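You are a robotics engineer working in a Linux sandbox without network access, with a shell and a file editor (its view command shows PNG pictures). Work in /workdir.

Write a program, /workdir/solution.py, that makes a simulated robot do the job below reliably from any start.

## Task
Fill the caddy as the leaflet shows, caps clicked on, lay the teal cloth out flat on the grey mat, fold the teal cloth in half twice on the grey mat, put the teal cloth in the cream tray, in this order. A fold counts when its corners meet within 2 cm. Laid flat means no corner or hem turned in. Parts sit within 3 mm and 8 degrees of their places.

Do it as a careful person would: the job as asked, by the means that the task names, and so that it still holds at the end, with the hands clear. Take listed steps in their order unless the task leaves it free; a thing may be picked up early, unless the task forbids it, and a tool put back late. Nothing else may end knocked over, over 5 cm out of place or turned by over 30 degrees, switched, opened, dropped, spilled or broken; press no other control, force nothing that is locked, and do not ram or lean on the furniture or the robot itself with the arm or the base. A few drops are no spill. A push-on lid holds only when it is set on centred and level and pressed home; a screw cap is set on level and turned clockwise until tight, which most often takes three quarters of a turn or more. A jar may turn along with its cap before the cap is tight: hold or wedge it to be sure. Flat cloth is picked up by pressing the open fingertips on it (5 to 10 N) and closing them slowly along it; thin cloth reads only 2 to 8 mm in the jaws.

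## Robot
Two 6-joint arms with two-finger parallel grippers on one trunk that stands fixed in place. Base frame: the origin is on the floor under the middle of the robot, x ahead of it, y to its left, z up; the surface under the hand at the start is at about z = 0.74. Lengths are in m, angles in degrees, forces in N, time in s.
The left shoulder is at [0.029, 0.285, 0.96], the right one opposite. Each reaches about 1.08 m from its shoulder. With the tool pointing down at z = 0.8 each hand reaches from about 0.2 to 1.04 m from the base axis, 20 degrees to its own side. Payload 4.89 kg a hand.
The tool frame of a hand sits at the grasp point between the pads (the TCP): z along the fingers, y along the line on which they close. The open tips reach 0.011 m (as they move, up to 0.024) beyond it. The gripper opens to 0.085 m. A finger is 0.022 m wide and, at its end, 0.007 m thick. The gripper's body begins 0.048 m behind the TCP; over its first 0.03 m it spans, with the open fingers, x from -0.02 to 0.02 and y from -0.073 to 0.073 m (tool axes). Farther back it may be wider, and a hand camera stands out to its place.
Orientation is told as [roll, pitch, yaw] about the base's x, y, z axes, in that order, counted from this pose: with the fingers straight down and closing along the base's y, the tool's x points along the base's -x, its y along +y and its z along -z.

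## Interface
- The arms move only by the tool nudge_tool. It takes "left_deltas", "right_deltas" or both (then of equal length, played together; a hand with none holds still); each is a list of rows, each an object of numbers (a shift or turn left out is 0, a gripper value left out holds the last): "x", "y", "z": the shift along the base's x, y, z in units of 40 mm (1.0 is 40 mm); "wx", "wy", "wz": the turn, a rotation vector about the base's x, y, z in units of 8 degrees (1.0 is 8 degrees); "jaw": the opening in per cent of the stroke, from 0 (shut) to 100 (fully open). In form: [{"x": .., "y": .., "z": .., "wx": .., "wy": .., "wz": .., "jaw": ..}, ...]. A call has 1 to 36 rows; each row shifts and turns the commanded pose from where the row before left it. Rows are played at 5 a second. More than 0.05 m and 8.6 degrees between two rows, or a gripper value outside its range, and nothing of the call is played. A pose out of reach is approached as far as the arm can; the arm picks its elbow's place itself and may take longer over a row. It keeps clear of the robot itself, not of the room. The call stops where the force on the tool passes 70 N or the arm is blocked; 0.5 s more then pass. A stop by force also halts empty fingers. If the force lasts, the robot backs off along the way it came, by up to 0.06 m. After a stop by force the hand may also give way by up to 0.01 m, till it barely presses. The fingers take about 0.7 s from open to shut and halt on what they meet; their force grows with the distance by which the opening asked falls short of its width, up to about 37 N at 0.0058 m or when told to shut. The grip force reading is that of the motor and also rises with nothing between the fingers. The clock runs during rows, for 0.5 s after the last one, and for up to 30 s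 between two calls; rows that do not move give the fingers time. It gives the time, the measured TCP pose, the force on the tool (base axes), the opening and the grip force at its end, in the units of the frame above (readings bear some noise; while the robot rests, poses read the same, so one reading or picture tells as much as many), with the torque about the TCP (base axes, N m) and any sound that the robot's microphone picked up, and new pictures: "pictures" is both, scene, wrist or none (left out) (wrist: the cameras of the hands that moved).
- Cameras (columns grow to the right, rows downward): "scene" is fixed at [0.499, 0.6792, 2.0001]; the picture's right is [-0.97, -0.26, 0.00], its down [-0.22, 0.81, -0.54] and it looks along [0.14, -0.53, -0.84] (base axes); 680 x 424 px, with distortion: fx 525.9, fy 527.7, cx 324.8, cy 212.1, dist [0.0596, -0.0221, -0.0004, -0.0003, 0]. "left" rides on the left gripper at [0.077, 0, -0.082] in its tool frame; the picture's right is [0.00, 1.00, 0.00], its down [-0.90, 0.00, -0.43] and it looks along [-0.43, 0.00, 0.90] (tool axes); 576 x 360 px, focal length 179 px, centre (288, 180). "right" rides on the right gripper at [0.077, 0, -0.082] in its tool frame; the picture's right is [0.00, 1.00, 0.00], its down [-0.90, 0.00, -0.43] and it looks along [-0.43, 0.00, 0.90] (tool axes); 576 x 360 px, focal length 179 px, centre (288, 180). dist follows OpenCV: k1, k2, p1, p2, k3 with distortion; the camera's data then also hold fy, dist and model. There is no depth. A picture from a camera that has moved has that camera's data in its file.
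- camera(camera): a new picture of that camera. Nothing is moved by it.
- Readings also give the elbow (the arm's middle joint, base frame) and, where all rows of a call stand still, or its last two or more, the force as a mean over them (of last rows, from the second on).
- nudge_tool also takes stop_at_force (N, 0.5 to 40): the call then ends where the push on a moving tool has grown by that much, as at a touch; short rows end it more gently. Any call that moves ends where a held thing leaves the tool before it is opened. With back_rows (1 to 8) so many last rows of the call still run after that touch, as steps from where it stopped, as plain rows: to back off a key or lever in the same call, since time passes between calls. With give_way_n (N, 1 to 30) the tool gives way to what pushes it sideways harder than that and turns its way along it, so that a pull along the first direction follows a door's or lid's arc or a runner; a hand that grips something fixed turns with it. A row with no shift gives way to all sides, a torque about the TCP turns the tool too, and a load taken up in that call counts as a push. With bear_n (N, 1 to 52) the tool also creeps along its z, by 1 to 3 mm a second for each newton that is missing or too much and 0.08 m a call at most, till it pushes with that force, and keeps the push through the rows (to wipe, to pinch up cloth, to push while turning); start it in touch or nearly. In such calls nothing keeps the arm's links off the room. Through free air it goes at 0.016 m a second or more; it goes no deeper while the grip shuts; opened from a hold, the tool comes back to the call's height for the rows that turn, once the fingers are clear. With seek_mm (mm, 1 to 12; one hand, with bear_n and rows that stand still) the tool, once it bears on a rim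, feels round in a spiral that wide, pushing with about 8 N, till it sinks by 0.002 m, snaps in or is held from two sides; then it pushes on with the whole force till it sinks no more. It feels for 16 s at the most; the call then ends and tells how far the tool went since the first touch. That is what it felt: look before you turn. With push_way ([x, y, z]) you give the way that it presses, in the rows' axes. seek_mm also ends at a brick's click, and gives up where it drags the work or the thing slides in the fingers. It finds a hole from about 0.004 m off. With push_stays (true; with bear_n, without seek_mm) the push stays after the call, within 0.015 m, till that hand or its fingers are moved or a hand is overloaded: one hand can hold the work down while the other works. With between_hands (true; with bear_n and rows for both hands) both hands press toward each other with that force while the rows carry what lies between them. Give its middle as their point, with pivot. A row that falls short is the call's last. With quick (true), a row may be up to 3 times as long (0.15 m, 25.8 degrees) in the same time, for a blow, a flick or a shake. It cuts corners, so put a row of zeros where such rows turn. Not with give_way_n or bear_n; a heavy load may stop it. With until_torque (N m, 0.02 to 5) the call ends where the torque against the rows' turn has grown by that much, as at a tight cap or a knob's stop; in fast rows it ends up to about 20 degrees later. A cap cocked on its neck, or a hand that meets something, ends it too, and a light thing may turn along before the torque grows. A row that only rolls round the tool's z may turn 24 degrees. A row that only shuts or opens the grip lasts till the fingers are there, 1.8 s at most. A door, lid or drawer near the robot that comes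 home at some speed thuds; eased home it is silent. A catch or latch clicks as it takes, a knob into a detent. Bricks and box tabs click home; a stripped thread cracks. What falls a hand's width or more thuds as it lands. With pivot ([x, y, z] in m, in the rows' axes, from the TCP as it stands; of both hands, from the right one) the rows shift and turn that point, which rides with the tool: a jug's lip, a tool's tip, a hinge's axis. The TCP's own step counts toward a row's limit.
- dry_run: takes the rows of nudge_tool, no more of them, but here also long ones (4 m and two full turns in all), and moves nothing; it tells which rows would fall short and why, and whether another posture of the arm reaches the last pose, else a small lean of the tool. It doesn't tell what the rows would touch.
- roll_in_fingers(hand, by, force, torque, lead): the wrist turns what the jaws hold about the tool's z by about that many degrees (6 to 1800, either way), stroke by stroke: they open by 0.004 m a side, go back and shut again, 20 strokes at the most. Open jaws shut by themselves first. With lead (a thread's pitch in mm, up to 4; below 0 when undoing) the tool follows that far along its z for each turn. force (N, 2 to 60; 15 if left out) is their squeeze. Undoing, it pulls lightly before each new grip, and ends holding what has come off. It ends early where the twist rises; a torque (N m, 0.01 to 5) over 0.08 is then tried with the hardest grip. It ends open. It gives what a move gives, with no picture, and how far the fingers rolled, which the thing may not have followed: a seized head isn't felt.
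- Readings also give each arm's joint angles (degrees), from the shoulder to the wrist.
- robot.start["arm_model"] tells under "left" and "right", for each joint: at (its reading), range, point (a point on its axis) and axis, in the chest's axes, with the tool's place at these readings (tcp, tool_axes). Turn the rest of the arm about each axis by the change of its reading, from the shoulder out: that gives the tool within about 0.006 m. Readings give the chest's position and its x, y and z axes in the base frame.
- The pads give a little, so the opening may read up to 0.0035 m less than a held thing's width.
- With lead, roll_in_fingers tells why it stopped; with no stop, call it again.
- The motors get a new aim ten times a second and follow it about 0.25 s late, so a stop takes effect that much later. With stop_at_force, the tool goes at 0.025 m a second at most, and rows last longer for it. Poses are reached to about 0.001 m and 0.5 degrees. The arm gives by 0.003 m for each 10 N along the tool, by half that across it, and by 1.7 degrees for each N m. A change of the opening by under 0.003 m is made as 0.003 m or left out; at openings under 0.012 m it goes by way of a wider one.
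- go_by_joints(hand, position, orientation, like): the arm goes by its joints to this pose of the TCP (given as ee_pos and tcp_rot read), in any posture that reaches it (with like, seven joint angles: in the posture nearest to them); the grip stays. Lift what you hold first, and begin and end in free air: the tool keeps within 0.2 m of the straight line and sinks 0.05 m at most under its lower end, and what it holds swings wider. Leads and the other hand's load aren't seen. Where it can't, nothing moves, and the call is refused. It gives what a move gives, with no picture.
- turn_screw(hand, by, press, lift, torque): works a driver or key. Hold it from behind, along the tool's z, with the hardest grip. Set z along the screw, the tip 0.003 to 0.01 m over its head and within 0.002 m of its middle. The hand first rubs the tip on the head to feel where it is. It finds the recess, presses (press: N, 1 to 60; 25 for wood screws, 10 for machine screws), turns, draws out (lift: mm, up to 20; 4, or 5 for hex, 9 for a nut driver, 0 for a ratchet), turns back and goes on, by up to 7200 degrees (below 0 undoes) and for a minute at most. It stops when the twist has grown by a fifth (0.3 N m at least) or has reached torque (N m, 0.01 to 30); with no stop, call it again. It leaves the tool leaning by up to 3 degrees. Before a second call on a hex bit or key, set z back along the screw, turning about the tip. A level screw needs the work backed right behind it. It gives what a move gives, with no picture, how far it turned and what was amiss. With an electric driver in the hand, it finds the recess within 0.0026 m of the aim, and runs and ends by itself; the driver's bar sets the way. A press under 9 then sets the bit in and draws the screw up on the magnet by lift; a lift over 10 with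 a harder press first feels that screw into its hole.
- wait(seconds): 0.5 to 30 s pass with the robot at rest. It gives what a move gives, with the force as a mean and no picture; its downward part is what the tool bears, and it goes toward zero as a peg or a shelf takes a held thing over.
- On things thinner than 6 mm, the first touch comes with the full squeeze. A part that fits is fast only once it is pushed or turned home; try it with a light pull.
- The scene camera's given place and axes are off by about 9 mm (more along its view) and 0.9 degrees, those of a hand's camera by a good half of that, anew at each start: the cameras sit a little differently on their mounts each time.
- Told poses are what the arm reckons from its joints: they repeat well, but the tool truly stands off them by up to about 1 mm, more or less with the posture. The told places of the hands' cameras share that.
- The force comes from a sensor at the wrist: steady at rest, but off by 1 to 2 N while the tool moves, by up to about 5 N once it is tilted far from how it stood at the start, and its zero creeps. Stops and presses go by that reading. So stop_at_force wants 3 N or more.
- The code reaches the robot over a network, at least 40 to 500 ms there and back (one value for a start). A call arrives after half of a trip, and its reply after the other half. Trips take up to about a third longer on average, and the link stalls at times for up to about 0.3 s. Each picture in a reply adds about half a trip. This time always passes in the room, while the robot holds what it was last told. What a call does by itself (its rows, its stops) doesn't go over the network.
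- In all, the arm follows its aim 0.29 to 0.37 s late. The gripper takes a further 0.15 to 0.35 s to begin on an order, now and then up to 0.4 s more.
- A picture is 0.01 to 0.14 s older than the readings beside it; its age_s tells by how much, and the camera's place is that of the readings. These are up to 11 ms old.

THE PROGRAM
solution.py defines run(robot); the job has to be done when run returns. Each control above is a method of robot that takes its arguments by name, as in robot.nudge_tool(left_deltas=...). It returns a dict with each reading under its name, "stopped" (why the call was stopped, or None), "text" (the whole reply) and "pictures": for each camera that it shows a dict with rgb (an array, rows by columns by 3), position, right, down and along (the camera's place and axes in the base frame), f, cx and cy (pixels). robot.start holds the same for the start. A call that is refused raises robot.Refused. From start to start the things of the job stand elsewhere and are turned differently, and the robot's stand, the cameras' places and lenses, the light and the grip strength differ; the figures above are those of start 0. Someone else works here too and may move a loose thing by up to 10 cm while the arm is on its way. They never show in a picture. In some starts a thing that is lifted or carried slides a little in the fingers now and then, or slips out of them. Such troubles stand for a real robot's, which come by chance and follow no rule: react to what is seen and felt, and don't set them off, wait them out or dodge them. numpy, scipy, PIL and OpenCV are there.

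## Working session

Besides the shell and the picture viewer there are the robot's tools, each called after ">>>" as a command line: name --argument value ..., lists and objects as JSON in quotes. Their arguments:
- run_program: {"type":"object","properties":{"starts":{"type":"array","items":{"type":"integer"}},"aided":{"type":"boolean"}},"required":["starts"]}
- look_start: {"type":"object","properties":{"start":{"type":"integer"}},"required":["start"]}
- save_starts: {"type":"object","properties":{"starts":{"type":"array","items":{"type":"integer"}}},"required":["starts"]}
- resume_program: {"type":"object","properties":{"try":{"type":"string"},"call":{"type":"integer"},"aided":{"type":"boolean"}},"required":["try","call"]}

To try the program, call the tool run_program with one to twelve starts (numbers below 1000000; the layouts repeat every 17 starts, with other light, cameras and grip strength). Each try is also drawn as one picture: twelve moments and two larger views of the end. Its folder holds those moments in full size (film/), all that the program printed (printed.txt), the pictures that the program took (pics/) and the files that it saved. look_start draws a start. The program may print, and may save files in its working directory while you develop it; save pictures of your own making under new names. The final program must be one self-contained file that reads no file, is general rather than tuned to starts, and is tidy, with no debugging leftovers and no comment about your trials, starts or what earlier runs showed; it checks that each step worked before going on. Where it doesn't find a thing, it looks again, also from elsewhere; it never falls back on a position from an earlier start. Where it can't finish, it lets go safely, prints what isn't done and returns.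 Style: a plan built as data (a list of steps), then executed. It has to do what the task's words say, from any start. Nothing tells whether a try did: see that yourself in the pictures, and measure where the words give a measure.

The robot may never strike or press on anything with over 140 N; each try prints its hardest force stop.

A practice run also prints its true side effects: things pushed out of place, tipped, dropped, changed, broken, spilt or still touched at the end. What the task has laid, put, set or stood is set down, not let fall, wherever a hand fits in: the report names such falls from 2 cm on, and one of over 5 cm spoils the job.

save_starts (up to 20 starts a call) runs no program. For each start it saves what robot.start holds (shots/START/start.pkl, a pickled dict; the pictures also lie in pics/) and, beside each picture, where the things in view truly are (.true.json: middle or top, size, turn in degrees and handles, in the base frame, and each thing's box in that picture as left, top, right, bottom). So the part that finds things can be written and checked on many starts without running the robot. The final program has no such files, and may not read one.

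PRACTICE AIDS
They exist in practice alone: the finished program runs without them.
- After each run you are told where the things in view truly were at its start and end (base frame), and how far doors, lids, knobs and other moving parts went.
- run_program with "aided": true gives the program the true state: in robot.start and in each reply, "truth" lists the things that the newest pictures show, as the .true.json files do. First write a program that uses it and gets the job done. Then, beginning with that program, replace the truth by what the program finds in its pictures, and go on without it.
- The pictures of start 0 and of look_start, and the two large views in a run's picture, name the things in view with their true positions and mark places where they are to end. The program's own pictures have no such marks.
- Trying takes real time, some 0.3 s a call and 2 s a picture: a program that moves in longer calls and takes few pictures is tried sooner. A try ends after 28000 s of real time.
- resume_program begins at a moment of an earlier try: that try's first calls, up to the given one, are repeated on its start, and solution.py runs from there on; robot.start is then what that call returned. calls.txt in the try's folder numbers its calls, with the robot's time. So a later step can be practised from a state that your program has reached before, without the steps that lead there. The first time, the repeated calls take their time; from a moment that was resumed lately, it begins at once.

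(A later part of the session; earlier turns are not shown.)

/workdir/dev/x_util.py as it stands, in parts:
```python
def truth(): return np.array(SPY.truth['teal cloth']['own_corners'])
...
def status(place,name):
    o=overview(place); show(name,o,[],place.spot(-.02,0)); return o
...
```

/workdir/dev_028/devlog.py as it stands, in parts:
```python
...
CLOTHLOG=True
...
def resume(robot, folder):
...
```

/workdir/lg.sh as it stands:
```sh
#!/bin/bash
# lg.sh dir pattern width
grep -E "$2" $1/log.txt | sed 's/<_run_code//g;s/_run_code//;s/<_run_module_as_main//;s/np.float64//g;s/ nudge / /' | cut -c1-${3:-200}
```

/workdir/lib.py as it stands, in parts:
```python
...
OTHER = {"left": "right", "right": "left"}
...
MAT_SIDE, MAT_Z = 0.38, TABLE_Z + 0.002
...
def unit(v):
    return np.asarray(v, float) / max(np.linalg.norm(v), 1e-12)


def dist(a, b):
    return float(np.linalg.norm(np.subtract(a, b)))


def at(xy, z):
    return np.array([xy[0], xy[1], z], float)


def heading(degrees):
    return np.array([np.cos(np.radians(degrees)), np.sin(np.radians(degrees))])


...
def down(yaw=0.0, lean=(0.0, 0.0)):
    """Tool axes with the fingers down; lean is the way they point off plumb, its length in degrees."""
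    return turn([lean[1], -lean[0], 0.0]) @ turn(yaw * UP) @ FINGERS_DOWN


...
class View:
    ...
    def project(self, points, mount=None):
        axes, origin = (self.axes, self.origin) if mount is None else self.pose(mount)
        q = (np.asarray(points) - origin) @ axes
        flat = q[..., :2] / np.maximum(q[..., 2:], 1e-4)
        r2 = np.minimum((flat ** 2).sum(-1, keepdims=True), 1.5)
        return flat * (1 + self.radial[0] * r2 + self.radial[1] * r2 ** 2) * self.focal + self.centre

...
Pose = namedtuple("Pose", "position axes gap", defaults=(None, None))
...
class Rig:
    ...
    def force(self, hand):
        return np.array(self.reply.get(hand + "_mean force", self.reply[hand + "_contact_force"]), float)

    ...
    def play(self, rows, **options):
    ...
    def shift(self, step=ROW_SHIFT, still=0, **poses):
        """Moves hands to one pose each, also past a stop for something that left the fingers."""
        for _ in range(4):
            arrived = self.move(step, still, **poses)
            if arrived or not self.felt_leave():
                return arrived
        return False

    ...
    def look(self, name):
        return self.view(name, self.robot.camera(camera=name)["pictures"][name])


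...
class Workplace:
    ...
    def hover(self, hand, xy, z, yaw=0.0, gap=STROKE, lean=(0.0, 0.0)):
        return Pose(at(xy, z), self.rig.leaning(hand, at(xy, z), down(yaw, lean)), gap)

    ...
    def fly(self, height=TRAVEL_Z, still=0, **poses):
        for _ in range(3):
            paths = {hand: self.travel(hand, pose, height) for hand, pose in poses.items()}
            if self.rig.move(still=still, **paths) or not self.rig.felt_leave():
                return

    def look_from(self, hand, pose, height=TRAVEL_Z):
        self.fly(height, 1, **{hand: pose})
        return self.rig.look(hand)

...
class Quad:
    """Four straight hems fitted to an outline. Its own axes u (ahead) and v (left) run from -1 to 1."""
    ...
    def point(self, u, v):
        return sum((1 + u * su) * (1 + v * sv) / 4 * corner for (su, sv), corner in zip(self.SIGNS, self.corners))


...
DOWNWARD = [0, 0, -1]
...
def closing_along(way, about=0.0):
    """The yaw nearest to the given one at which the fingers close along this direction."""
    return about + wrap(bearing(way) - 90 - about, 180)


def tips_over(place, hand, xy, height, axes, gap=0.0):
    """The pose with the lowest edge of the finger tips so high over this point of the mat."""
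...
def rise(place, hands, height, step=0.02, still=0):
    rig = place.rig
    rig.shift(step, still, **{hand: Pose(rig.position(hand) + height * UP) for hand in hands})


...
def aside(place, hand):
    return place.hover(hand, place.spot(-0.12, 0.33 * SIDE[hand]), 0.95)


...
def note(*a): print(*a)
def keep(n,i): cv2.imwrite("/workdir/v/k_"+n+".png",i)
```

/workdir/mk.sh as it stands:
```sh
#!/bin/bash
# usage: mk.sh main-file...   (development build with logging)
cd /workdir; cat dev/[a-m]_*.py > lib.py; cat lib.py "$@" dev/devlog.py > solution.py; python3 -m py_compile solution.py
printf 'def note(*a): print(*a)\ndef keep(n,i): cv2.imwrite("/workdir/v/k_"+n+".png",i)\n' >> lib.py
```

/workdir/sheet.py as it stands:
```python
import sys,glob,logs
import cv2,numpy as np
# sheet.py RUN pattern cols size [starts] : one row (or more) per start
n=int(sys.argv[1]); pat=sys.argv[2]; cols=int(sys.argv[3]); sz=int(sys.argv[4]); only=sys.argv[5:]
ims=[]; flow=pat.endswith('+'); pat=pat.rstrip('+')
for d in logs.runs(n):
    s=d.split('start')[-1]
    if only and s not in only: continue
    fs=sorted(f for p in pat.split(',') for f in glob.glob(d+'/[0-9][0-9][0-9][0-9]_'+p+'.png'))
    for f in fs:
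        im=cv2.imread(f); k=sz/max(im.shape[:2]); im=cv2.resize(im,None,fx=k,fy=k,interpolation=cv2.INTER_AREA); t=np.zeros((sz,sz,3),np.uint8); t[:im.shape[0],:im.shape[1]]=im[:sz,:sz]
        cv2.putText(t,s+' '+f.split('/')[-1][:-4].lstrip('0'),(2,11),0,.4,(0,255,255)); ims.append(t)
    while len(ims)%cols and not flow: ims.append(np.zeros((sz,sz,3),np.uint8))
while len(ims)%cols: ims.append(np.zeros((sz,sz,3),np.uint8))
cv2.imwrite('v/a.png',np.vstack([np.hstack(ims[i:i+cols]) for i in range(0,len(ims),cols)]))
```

View /workdir/v/a.png

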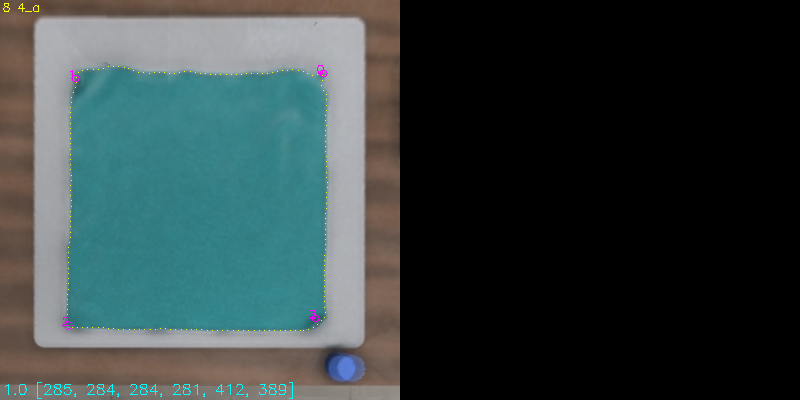

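```bash
cd /workdir && for s in 1 11 15 4 3 8 16 9; do echo "== $s"; grep -E "# [0-9]+ (trail|stretch|LOST|edge|hem)" runs/026_start$s/log.txt | sed -E "s/np.float64//g; s/# [0-9]+ //; s/trail //; s/[{}':]//g; s/\(([0-9]), ([0-9]+)\)/c\1@\2/g; s/the cloth doesn.*//" | tr '\n' '|' | cut -c1-1100; echo; done; python3 sheet.py 26 'trail+' 8 200 15 11
```

```text
== 1
0.274 86 l c2@39|0.277 95 r c3@38|0.313 95 l c2@21|0.175 89 r c3@100|0.339 55 l c2@35|stretch 0.305 1.2 0.1 l c2@35, r c0@46|stretch 0.182 2.4 0.8 l c2@29, r c3@35|edge 0.11 0.204|0.337 45 l c2@38|0.312 57 r c0@30|0.311 37 l c2@40|0.192 94 r c3@79|0.255 87 l c1@59|0.237 84 r c3@41|0.143 82 l c2@83|0.244 133 r c3@36|LOST |0.138 144 r c0@76|0.22 101 l c1@41|0.225 88 r c3@29|0.129 114 l c2@72|0.284 132 r c3@33|0.263 128 l c1@38|0.163 98 r c3@75|0.305 129 l c1@13|LOST |0.145 69 l c3@24|0.301 123 r c1@35|0.344 114 l c3@15|stretch 0.33 1.3 0.5 l c3@16, r c1@31|stretch 0.248 4.2 0.6 l c3@15, r c0@33|edge 0.137 0.292|

== 11
0.189 86 l c3@6|0.232 95 r c1@73|0.286 68 l c3@39|0.154 100 r c1@64|0.288 69 l c3@47|0.298 59 r c1@29|0.228 71 l c2@67|0.281 108 r c0@53|LOST |0.178 58 r c2@72|0.278 105 l c0@18|0.342 71 r c2@33|stretch 0.298 1.0 0.3 l c0@37, r c2@33|stretch 0.182 4.0 0.8 l c0@34, r c1@6|edge 0.126 0.286|hem|stretch 0.206 7.6 0.1 l c3@38, r c2@37|edge 0.133 0.233|hem|LOST the cloth slipped from the fingers|0.293 73 l c2@10|0.308 73 r c0@42|0.296 88 l c2@51|0.203 65 r c0@70|0.319 40 l c2@33|0.324 100 r c0@44|0.155 45 l c2@120|0.14 131 r c0@25|LOST |0.154 67 l c3@92|0.273 45 r c2@46|0.285 74 l c0@28|0.203 53 r c2@87|0.326 107 l c0@32|0.349 63 r c2@34|stretch 0.315 1.6 0.2 l c0@33, r c2@34|stretch 0.218 4.0 0.2 l c0@33, r c1@20|edge 0.124 0.287|hem|stretch 0.182 2.0 0.2 l c3@27, r c2@37|edge 0.131 0.285|

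== 15
0.279 88 l c2@33|0.27 73 r c0@39|0.28 61 l c2@61|0.203 67 r c0@74|0.291 72 l c2@31|0.303 84 r c0@61|0.168 65 l c1@90|0.26 99 r c0@32|LOST |0.262 95 r c3@39|0.281 85 l c1@10|0.277 121 r c0@65|0.132 102 l c1@70|0.262 94 r c0@51|0.319 86 l c2@42|0.172 66 r c3@82|0.215 94 l c2@43|LOST |0.257 100 l c2@23|0.341 120 r c3@35|stretch 0.329 1.6 0.6 l c1@15, r c3@35|stretch 0.268 6.5 0.2 l c1@15, r c0@35|edge 0.139 0.296|hem|stretch 0.2 2.0 0.3 l c2@38, r c3@31|edge 0.115 0.292|hem|stretch 0.206 7.7 0.5 l c1@16, r c0@37|edge 0.135 0.29|hem|LOST the cloth slipped from the fingers|0.3 121 l c3@33|0.347 101 r c1@17|stretch 0.334 1.0 0.4 l c3@34, r c1@17|stretch 0.255 0.9 0.4 l c3@34, r c0@37|edge 0.149 0.288|

== 4
0.218 114 l c2@60|0.263 108 r c1@35|0.264 103 |0.154 65 r c1@74|0.237 124 l c2@74|0.357 82 r c1@29|stretch 0.351 1.0 0.2 l c3@36, r c1@28|stretch 0.268 2.3 -0.2 l c3@33, r c0@35|edge 0.132 0.209|hem|stretch 0.182 0.9 0.0 l c3@36, r c0@37|edge 0.198 0.24|hem|LOST the hand is held up|0.302 100 l c2@50|0.33 36 r c0@24|0.325 30 l c2@36|0.19 83 r c3@88|0.331 103 l c2@49|0.318 72 r c0@34|0.158 73 l c3@80|0.173 119 r c0@46|LOST |0.195 79 r c0@81|0.255 86 l c3@38|0.316 91 r c0@38|0.177 65 l c3@79|0.326 57 r c0@43|0.344 60 l c2@35|stretch 0.323 1.6 -0.1 l c2@35, r c0@24|stretch 0.214 2.7 0.1 l c2@37, r c1@30|edge 0.132 0.288|hem|stretch 0.182 1.0 0.2 l c2@41, r c1@34|edge 0.192 0.29|

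== 3
0.235 85 l c3@72|0.259 93 r c1@24|0.235 127 l c3@62|0.215 115 r c1@82|0.256 102 l c3@34|0.257 95 r c1@62|0.163 108 l c2@16|0.338 100 r c1@35|stretch 0.33 1.2 -0.2 l c3@31, r c1@36|stretch 0.251 1.9 -0.3 l c3@30, r c2@36|edge 0.153 0.288|

== 8
0.266 66 l c2@37|0.289 76 r c0@30|0.242 101 l c2@45|0.215 86 r c3@66|0.316 116 l c2@36|0.333 95 r c0@24|0.184 101 l c3@72|0.339 100 r c0@39|stretch 0.309 1.6 0.3 l c2@36, r c0@39|stretch 0.251 1.5 0.2 l c2@36, r c3@22|edge 0.141 0.287|

== 16
0.219 90 l c0@36|0.296 79 r c1@110|0.318 109 l c3@39|0.183 93 r c0@45|0.31 116 l c3@38|0.342 94 r c1@34|stretch 0.334 1.6 0.4 l c3@35, r c1@33|stretch 0.265 7.8 0.1 l c3@32, r c2@32|edge 0.153 0.283|

== 9
0.29 91 l c2@75|0.282 96 r c1@31|0.324 86 |0.215 78 r c1@99|0.344 91 l c3@41|stretch 0.31 0.9 0.1 l c3@40, r c1@35|stretch 0.253 3.8 -0.1 l c3@36, r c2@33|edge 0.161 0.297|
```

View /workdir/v/a.png

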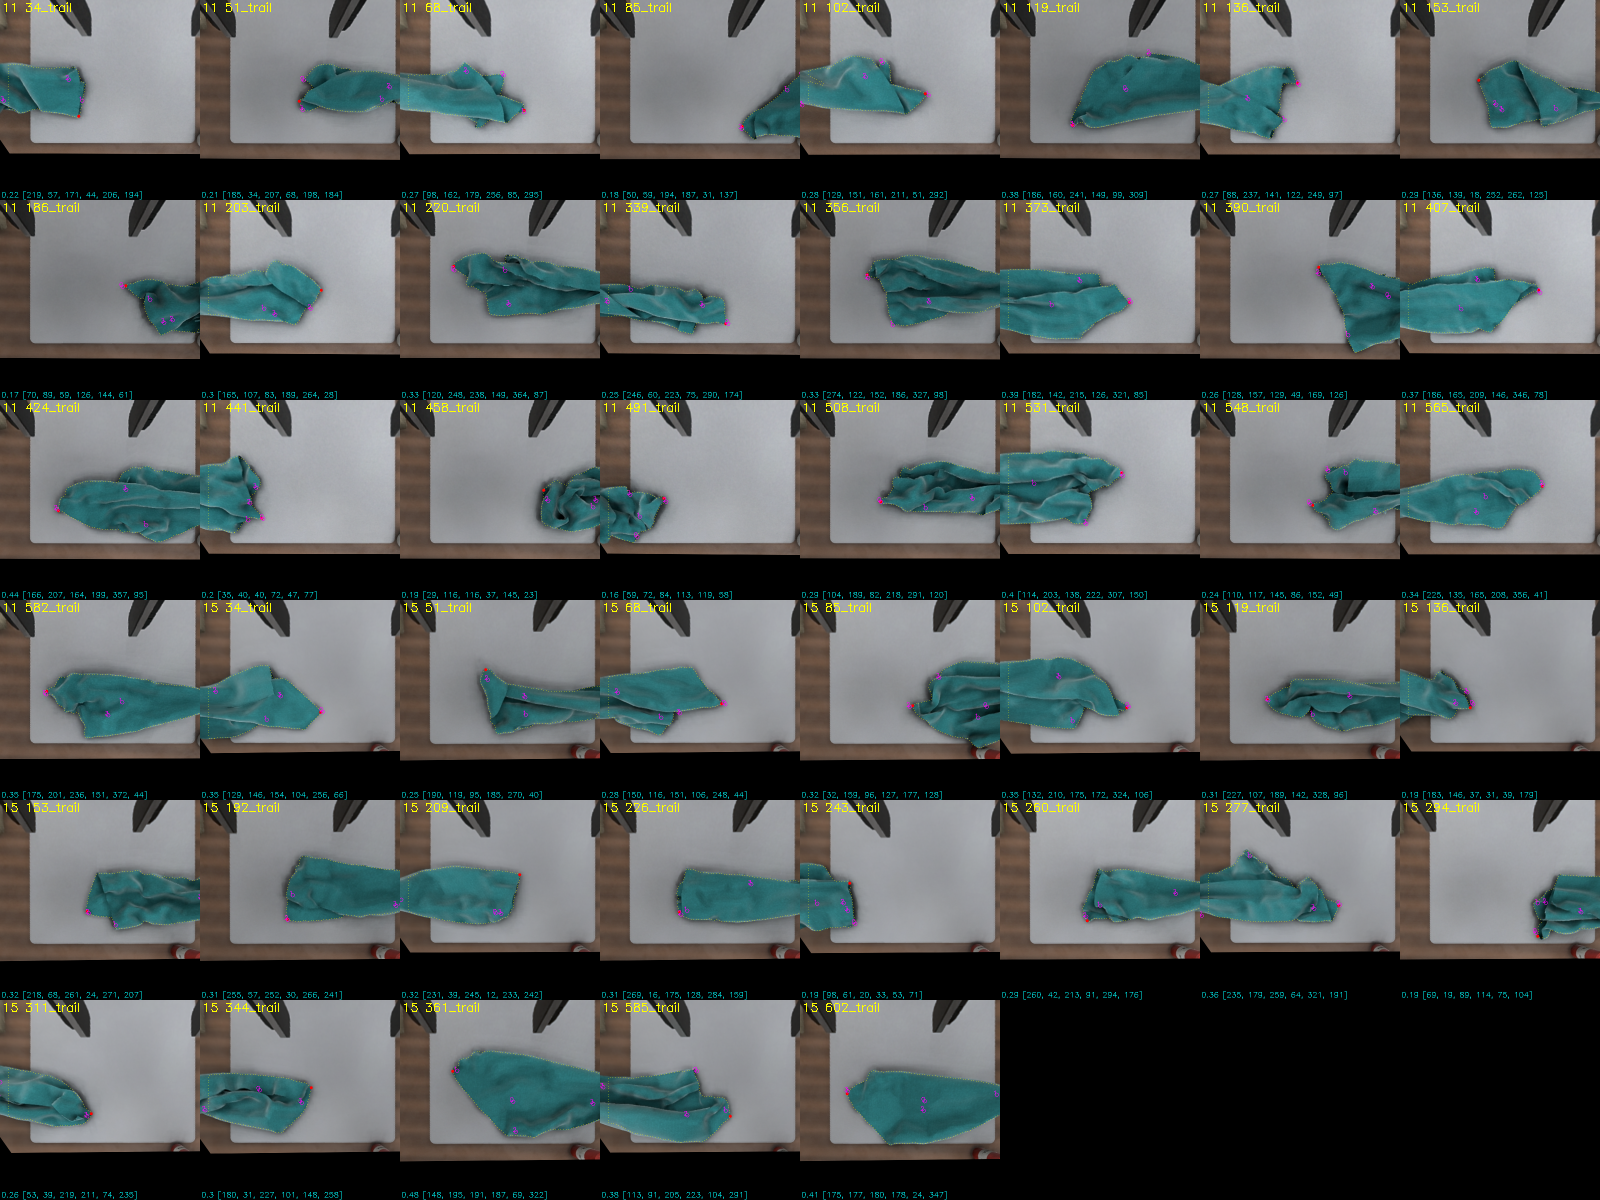

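```bash
cd /workdir && cat > dev/x_i2.py <<'E'
def zs(place,name):
    place.rig.look('scene'); c=truth(); d=[int(1000*dist(c[i],c[j])) for i,j in ((0,1),(1,2),(2,3),(3,0),(0,2),(1,3))]
    note('Z',name,d,np.round((c[:,2]-MAT_Z)*1000,1),np.round((c[:,:2]-place.mat.centre)*1000).astype(int).tolist())
def side(place,hand,corner,name):
    way=heading(0)
    v=place.look_from(hand,place.hover(hand,corner+[-.01,0],.80),.83); u,w=v.project(at(corner,.745)).astype(int)
    keep(name,cv2.resize(np.clip(v.raw[max(w-60,0):w+60,max(u-60,0):u+60,::-1],0,255).astype(np.uint8),(400,400),interpolation=cv2.INTER_CUBIC))
def tamp(place,quad,u,v,force,dwell):
    rig=place.rig; hand='left' if v>0 else 'right'; other=OTHER[hand]
    corner=quad.point(u,v); way=unit(corner-quad.centre)
    place.fly(**{other:aside(place,other)})
    side(place,hand,corner,'c')
    axes=down(closing_along(way))
    for back in (.052,.045,.038,.031):
        p=tips_over(place,hand,corner-back*way,.008,axes,.024)
        place.fly(.8,**{hand:Pose(p.position,p.axes,.024)})
        rig.play({hand:[{}]*dwell},bear_n=force,push_way=DOWNWARD); note(rig.force(hand))
        rig.shift(.01,**{hand:p})
    rise(place,[hand],.04)
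    zs(place,f'after {u} {v} f{force}')
    side(place,hand,corner,'c')
def run(robot):
    global CLOTHLOG; CLOTHLOG=False
    place=resume(robot,'026_start8'); rig=place.rig
    o=status(place,'a'); quad=Quad(o,place.mat.yaw); zs(place,'start')
    tamp(place,quad,-1,1,40,15)
    tamp(place,quad,1,1,15,8)
    tamp(place,quad,-1,-1,40,8)
    o=status(place,'b'); zs(place,'end')
E
./mk.sh dev/x_util.py dev/x_i2.py
```

```text
(no output)
```

>>> resume_program --try "026_start8" --call 218 --aided true

```text
start 8: the program ran to its end; ended at 564 s after 68 calls; force stops 0; side effects: none; picture: runs/036_start8/film.png
truly, at the start (base frame, m): screen spray bottle middle [0.785, -0.343, 0.782], turned -62.0 degrees; alcohol bottle middle [0.856, -0.514, 0.777], turned 78.0 degrees; lens polish bottle middle [0.646, -0.267, 0.773], turned -85.0 degrees; swab tube middle [0.712, -0.507, 0.767], turned 25.0 degrees; air blower middle [0.697, -0.333, 0.781], turned 85.0 degrees; lens brush middle [0.766, -0.425, 0.775], turned 35.0 degrees; cleaning putty pot middle [0.773, -0.256, 0.761], turned 165.0 degrees; blue bottle cap middle [0.628, -0.136, 0.75], turned -42.0 degrees; red bottle cap middle [0.638, -0.411, 0.75], turned -86.0 degrees; green bottle cap middle [0.777, -0.557, 0.75], turned 3.0 degrees; teal cloth middle [0.698, 0.256, 0.763], its own corners [[0.655, 0.339, 0.751], [0.707, 0.288, 0.741], [0.795, 0.211, 0.746], [0.652, 0.33, 0.761]], 21% lying open; grey mat top [0.833, 0.015, 0.742], turned -90.0 degrees; cream tray top [0.995, 0.37, 0.744], turned -91.0 degrees; cleaning caddy middle [0.916, -0.325, 0.75], turned -90.0 degrees
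truly, at the end (base frame, m): screen spray bottle middle [0.785, -0.343, 0.782], turned -62.0 degrees; alcohol bottle middle [0.856, -0.514, 0.777], turned 78.0 degrees; lens polish bottle middle [0.646, -0.267, 0.773], turned -85.0 degrees; swab tube middle [0.712, -0.507, 0.767], turned 25.0 degrees; air blower middle [0.697, -0.333, 0.781], turned 85.0 degrees; lens brush middle [0.766, -0.425, 0.775], turned 35.0 degrees; cleaning putty pot middle [0.773, -0.256, 0.761], turned 165.0 degrees; blue bottle cap middle [0.623, -0.145, 0.75], turned -28.0 degrees; red bottle cap middle [0.638, -0.411, 0.75], turned -86.0 degrees; green bottle cap middle [0.777, -0.557, 0.75], turned 3.0 degrees; teal cloth middle [0.794, 0.017, 0.744], its own corners [[0.936, -0.129, 0.749], [0.938, 0.159, 0.746], [0.654, 0.163, 0.755], [0.656, -0.118, 0.754]], 97% lying open; grey mat top [0.833, 0.015, 0.742], turned -90.0 degrees; cream tray top [0.995, 0.37, 0.744], turned -91.0 degrees; cleaning caddy middle [0.916, -0.325, 0.75], turned -90.0 degrees; cream tray middle [0.995, 0.37, 0.751], turned -91.0 degrees; leaflet middle [1.178, -0.079, 0.873], turned -92.0 degrees
real 191
```

```bash
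cd /workdir; ./lg.sh runs/036_start8 "^# [1-9]" 220; python3 sheet.py 36 'a,b,c+' 4 350
```

```text
# 4 TRUE a 0.0874 1.0 [285, 284, 284, 281, 412, 389] [ 7 10 10 14] 0.756
# 5 Z start [285, 284, 284, 281, 412, 389] [ 7. 10. 10. 14.] [[125, -142], [119, 143], [-165, 151], [-156, -133]]
# 10 [-7.13  0.41 32.5 ]
# 13 [-3.48 -4.01 36.83]
# 16 [-0.96 -5.68 37.34]
# 19 [ 0.23 -4.57 37.07]
# 23 Z after -1 1 f40 [278, 284, 287, 273, 415, 378] [ 7.  9.  8. 14.] [[115, -133], [108, 145], [-176, 163], [-158, -124]]
# 30 [-4.4   1.19 12.09]
# 33 [-1.43  0.75 13.38]
# 36 [-2.54  1.63 12.51]
# 39 [-3.92  0.47 12.86]
# 42 Z after 1 1 f15 [287, 291, 287, 273, 413, 391] [ 7. 37. 10. 14.] [[115, -133], [117, 153], [-173, 163], [-158, -124]]
# 49 [-6.43 -0.78 27.27]
# 52 [-3.02  0.44 34.86]
# 55 [-1.53  4.24 35.22]
# 58 [-1.15  3.68 35.23]
# 62 Z after -1 -1 f40 [288, 284, 281, 280, 405, 395] [ 7.  4. 13. 12.] [[104, -143], [106, 145], [-178, 149], [-176, -132]]
# 67 TRUE b 0.0865 0.97 [288, 284, 281, 280, 405, 395] [ 7  4 13 12] 0.757
# 68 Z end [288, 284, 281, 280, 405, 395] [ 7.  4. 13. 12.] [[104, -143], [106, 145], [-178, 149], [-176, -132]]
```

View /workdir/v/a.png

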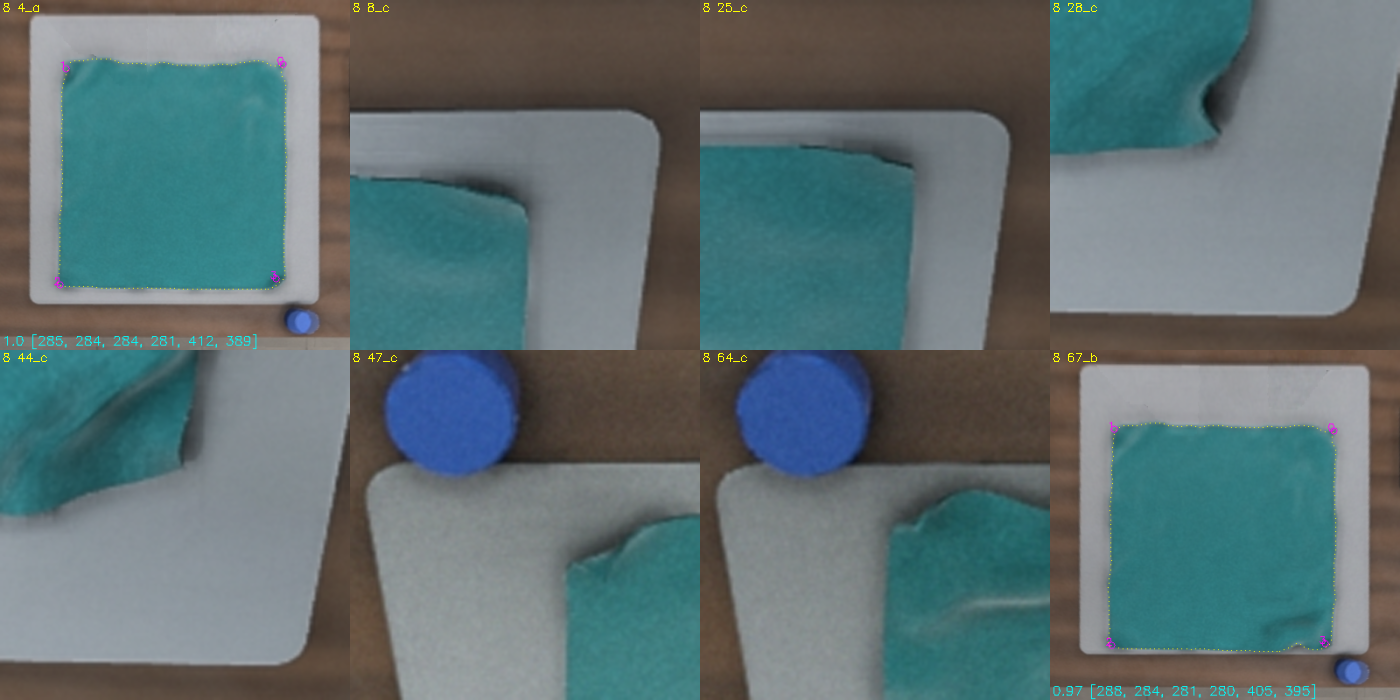

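```bash
cd /workdir && python3 - <<'E'
import glob,cv2,numpy as np,re
ims=[]
for s in (4,5,11,15,1):
    fs=sorted(f for p in ('triangle','edge','laid') for f in glob.glob(f'runs/026_start{s}/[0-9]*_{p}.png'))
    prev=''
    for f in fs:
        k=f.split('_')[-1][:-4]
        if k=='laid' and prev!='edge': prev=k; continue
        prev=k
        im=cv2.resize(cv2.imread(f),(228,228),interpolation=cv2.INTER_AREA); cv2.putText(im,f'{s} '+f.split('/')[-1][:-4].lstrip('0'),(2,12),0,.45,(0,255,255),1); ims.append(im)
print(len(ims))
while len(ims)%7: ims.append(ims[0]*0)
cv2.imwrite('v/a.png',np.vstack([np.hstack(ims[i:i+7]) for i in range(0,len(ims),7)]))
E
```

```text
41
```

View /workdir/v/a.png

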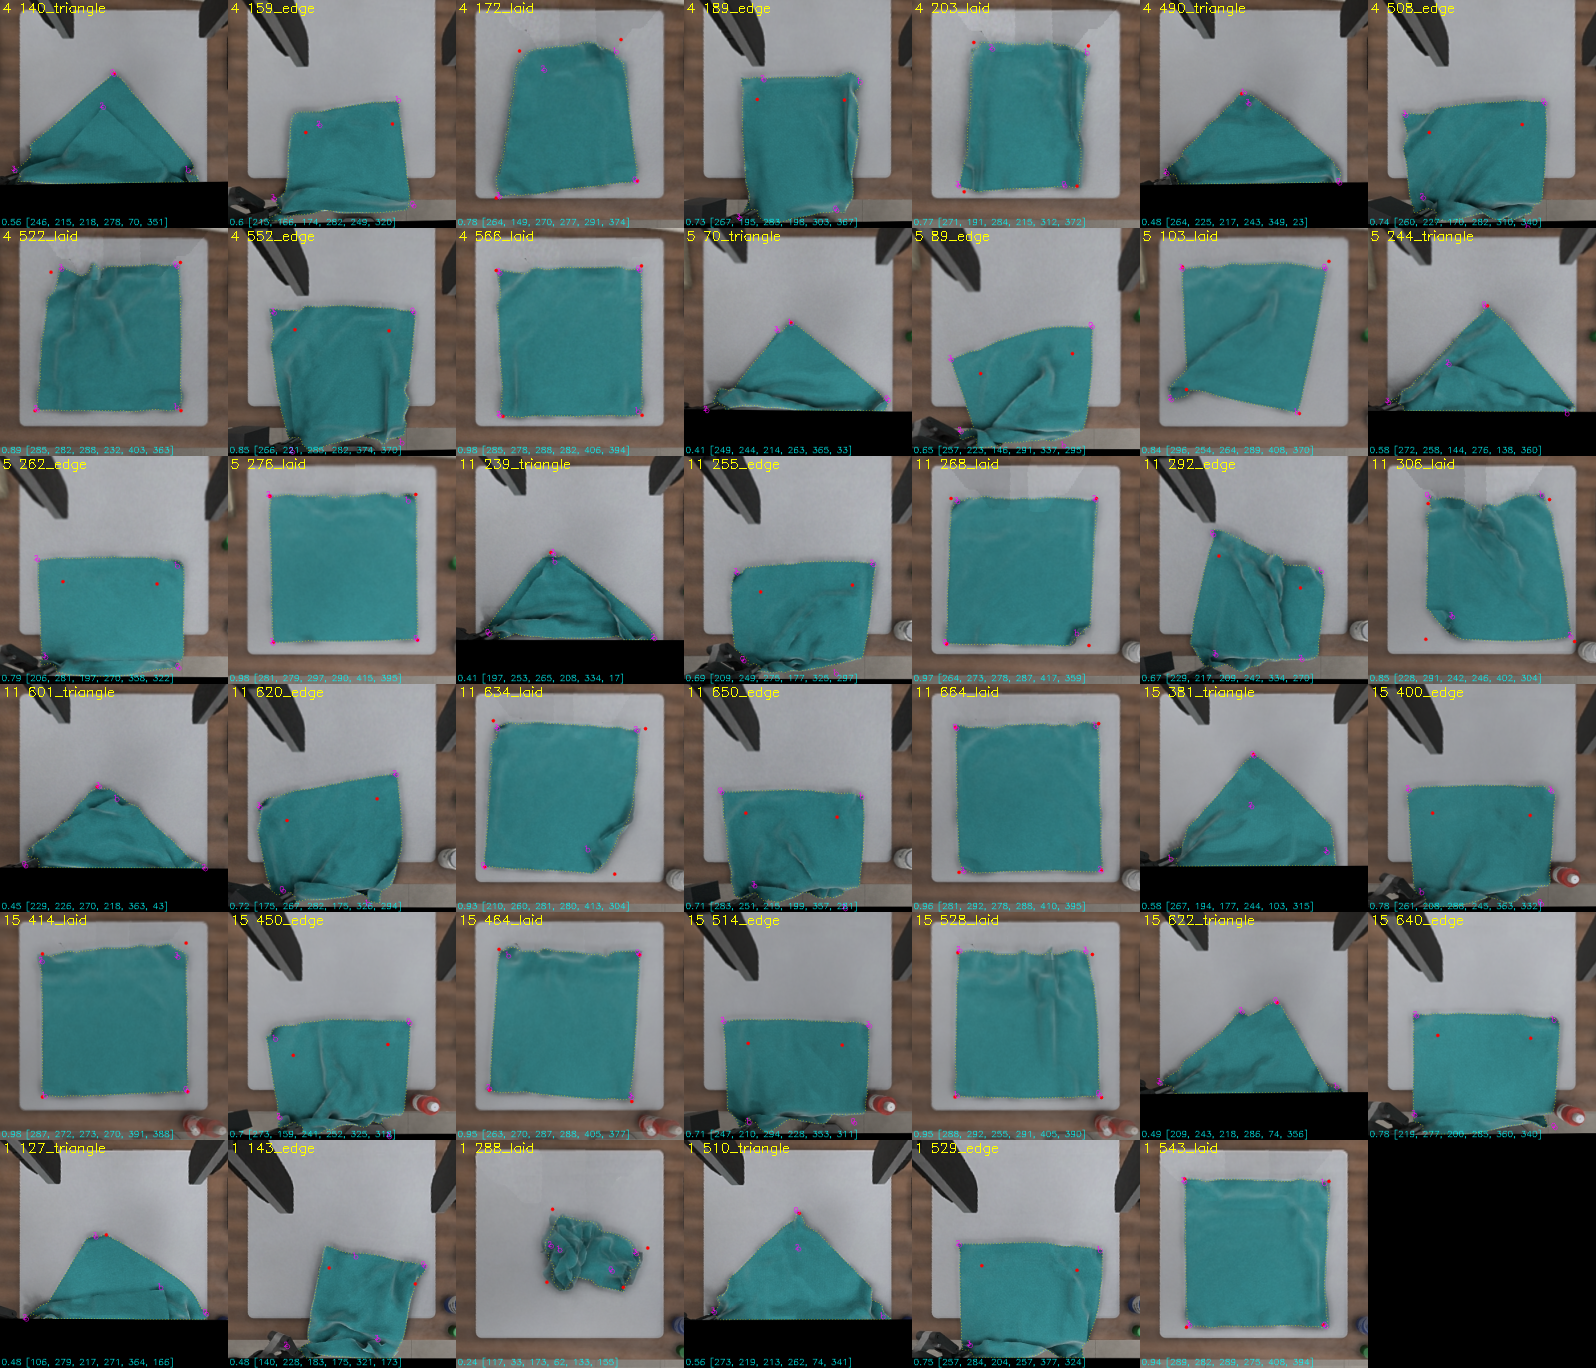

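```bash
cd /workdir && f(){ awk -v a=$2 -v b=$3 '($1>=a && $1<=b && $1!="#") || ($1=="#" && $2>=a && $2<=b)' runs/026_start$1/log.txt | sed 's/<_run_code//g; s/ nudge / /' | cut -c1-330; echo; }; f 4 208 210; f 5 113 116; f 11 312 315; f 15 559 561
```

```text
208 417.4 pinch<pinch_both  L [0.6104, -0.0729, 0.7687] [-0.5, 0.6, 86.2] F[0.43, 0.39, 7.95] g0.002 23.9 R [0.8003, -0.0832, 0.7679] [-0.2, -0.1, 94.8] F[-1.64, -0.54, 8.06] g0.0029 23.4 
209 418.9 shift<pinch  L [0.6101, -0.0727, 0.7806] [-0.4, 0.4, 86.2] F[4.89, 0.12, -0.28] g0.002 24.0 R [0.7994, -0.0835, 0.7788] [0.1, 0.0, 94.9] F[-5.04, -0.12, -0.78] g0.0023 23.8 
# 209 gaps 0.048 {'left': 0.002, 'right': 0.0023}
210 419.9 shift<carry  L [0.6107, -0.0724, 0.7873] [-0.4, 0.4, 86.2] F[4.1, 0.3, -0.1] g0.002 24.0 R [0.799, -0.0836, 0.7872] [0.0, 0.0, 94.9] F[-4.2, 0.0, -0.9] g0.0023 23.3 left hand out of reach, approached as far as the arm can: row 1 (row 1: the arm would meet the other arm; short by 0.019 m and 0.0 degrees) | right hand ou
# 210 LOST the hand is held up

113 210.3 press_on<pinch  L [0.7185, -0.1094, 0.762] [-0.6, 0.0, 75.3] F[0.13, 1.48, 6.76] g0.0575 2.9 
114 215.5 pinch<pinch_both  L [0.7225, -0.1101, 0.7677] [-1.2, 0.3, 75.5] F[8.7, -1.94, 10.76] g0.0032 24.6 
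115 217.0 shift<pinch  L [0.7208, -0.1084, 0.7778] [-0.8, -0.2, 75.2] F[10.78, -1.67, 0.44] g0.0032 24.2 
# 115 gaps 0.056 {'left': 0.0032}
116 218.4 shift<carry  L [0.7253, -0.1102, 0.844] [0.5, 0.0, 75.1] F[-0.3, 0.5, 0.0] g0.0032 24.8 R [0.9128, -0.1479, 0.8571] [-0.5, -0.2, 79.8] F[-0.4, -0.6, -1.1] g0.0023 24.5 left hand out of reach, approached as far as the arm can: row 3 (row 3: the arm would meet the other arm; short by 0.009 m and 0.0 degrees)
# 116 LOST the hand is held up

312 603.1 shift<pinch  L [0.8677, -0.1446, 0.7863] [-0.2, -25.0, -68.7] F[-1.58, 0.67, 0.64] g0.0003 38.0 R [0.6734, -0.1854, 0.7831] [0.3, -0.1, -81.5] F[1.97, 0.68, -0.34] g0.0021 37.7 
# 312 gaps 0.048 {'left': 0.0003, 'right': 0.0021}
313 605.2 shift<carry  L [0.8495, -0.1523, 0.9077] [11.4, -16.6, -70.7] F[0.47, 1.05, 0.84] g0.0003 37.7 R [0.688, -0.1833, 0.9058] [-0.1, -0.2, -81.4] F[0.06, 0.23, -0.42] g0.0021 37.8 
314 607.2 shift<carry  L [0.7919, -0.0319, 1.007] [1.0, -8.6, -20.2] F[0.6, 0.0, 0.5] g0.0 31.1 R [0.7268, -0.1453, 1.0069] [0.0, 0.2, -33.5] F[0.1, 0.3, -0.5] g0.0021 37.7 stopped in row 7 (left hand): the held thing left the tool; the commanded pose is now the measured one
315 609.3 shift<carry  L [0.7535, 0.05, 1.0766] [0.2, 0.0, 12.1] F[-0.1, -0.07, 0.03] g0.0 30.4 R [0.7532, -0.1193, 1.0758] [0.0, 0.0, -0.5] F[0.23, 0.2, -0.16] g0.0024 38.1 
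# 315 LOST the cloth slipped from the fingers

559 1086.8 shift<pinch  L [0.7683, 0.1779, 0.7796] [-0.7, 0.2, 8.9] F[0.32, -10.49, -0.26] g0.0024 27.2 R [0.7728, -0.0177, 0.7815] [0.9, 0.0, -4.3] F[0.4, 9.81, 0.58] g0.0079 9.4 
# 559 gaps 0.048 {'left': 0.0024, 'right': 0.0079}
560 1088.6 shift<carry  L [0.7683, 0.1686, 0.9051] [0.3, 0.1, 8.9] F[-0.08, -0.55, -0.09] g0.0024 27.6 R [0.7734, -0.0087, 0.9058] [-1.0, -0.3, -4.3] F[0.67, -0.15, 0.95] g0.0044 1.0 stopped in row 7 (right hand): the held thing left the tool; the commanded pose is now the measured one
561 1089.8 shift<carry  L [0.7685, 0.1648, 0.9058] [0.3, 0.1, 8.9] F[-0.02, -0.13, -0.16] g0.0024 27.9 R [0.7727, -0.005, 0.9057] [-0.2, 0.0, -4.3] F[0.64, 0.04, 0.39] g0.0 22.8 
# 561 LOST the cloth slipped from the fingers
```

```bash
cd /workdir && ls runs/031_start0/*.png | tr '\n' ' '; ./lg.sh runs/031_start0 "^# [1-9]" 160; python3 - <<'E'
import glob,cv2,numpy as np
ims=[]
for f in sorted(glob.glob('runs/031_start0/[0-9]*_bare.png')+glob.glob('runs/031_start0/[0-9]*_fold2.png')):
    im=cv2.imread(f); g=im[...,1].astype(np.float32); g=(g-cv2.GaussianBlur(g,(0,0),6))*10+128
    ims+= [cv2.resize(im,(600,600)),cv2.resize(cv2.cvtColor(np.clip(g,0,255).astype(np.uint8),cv2.COLOR_GRAY2BGR),(600,600))]
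cv2.imwrite('v/a.png',np.vstack([np.hstack(ims[:2]),np.hstack(ims[2:])]))
E
```

```text
runs/031_start0/0012_bare.png runs/031_start0/0020_pin.png runs/031_start0/0025_hang.png runs/031_start0/0033_fold2.png runs/031_start0/film.png # 12 TRUE bare 0.0442 0.51 [273, 13, 292, 10, 286, 280] [12  6  9  5] 0.758
# 12 ERR [(-2, 138, (12.0)), (-2, -135, (6.0)), (2, -148, (9.0)), (2, 145, (5.0))]
# 12 retreat 0.006000000000000013
# 18 gaps {'left': (0.002, 37.4), 'right': (0.0032, 4.7)}
# 25 ERR [(-23, -4, (32.0)), (23, -12, (36.0)), (13, 5, (38.0)), (-12, 11, (33.0))]
# 26 ERR [(-17, -3, (1.0)), (11, -11, (14.0)), (7, 5, (22.0)), (0, 9, (1.0))]
# 28 ERR [(-4, -5, (1.0)), (2, -8, (9.0)), (0, 7, (11.0)), (2, 6, (1.0))]
# 33 quad [0.1517 0.1497 0.1424 0.1503] 0.0071 1.1 -2 [-0.0369 -0.0081]
# 33 TRUE fold2 0.0223 0.26 [10, 15, 11, 12, 16, 16] [ 1  9 12  1] 0.768
# 33 ERR [(-4, -5, (1.0)), (2, -8, (9.0)), (0, 7, (12.0)), (2, 6, (1.0))]
```

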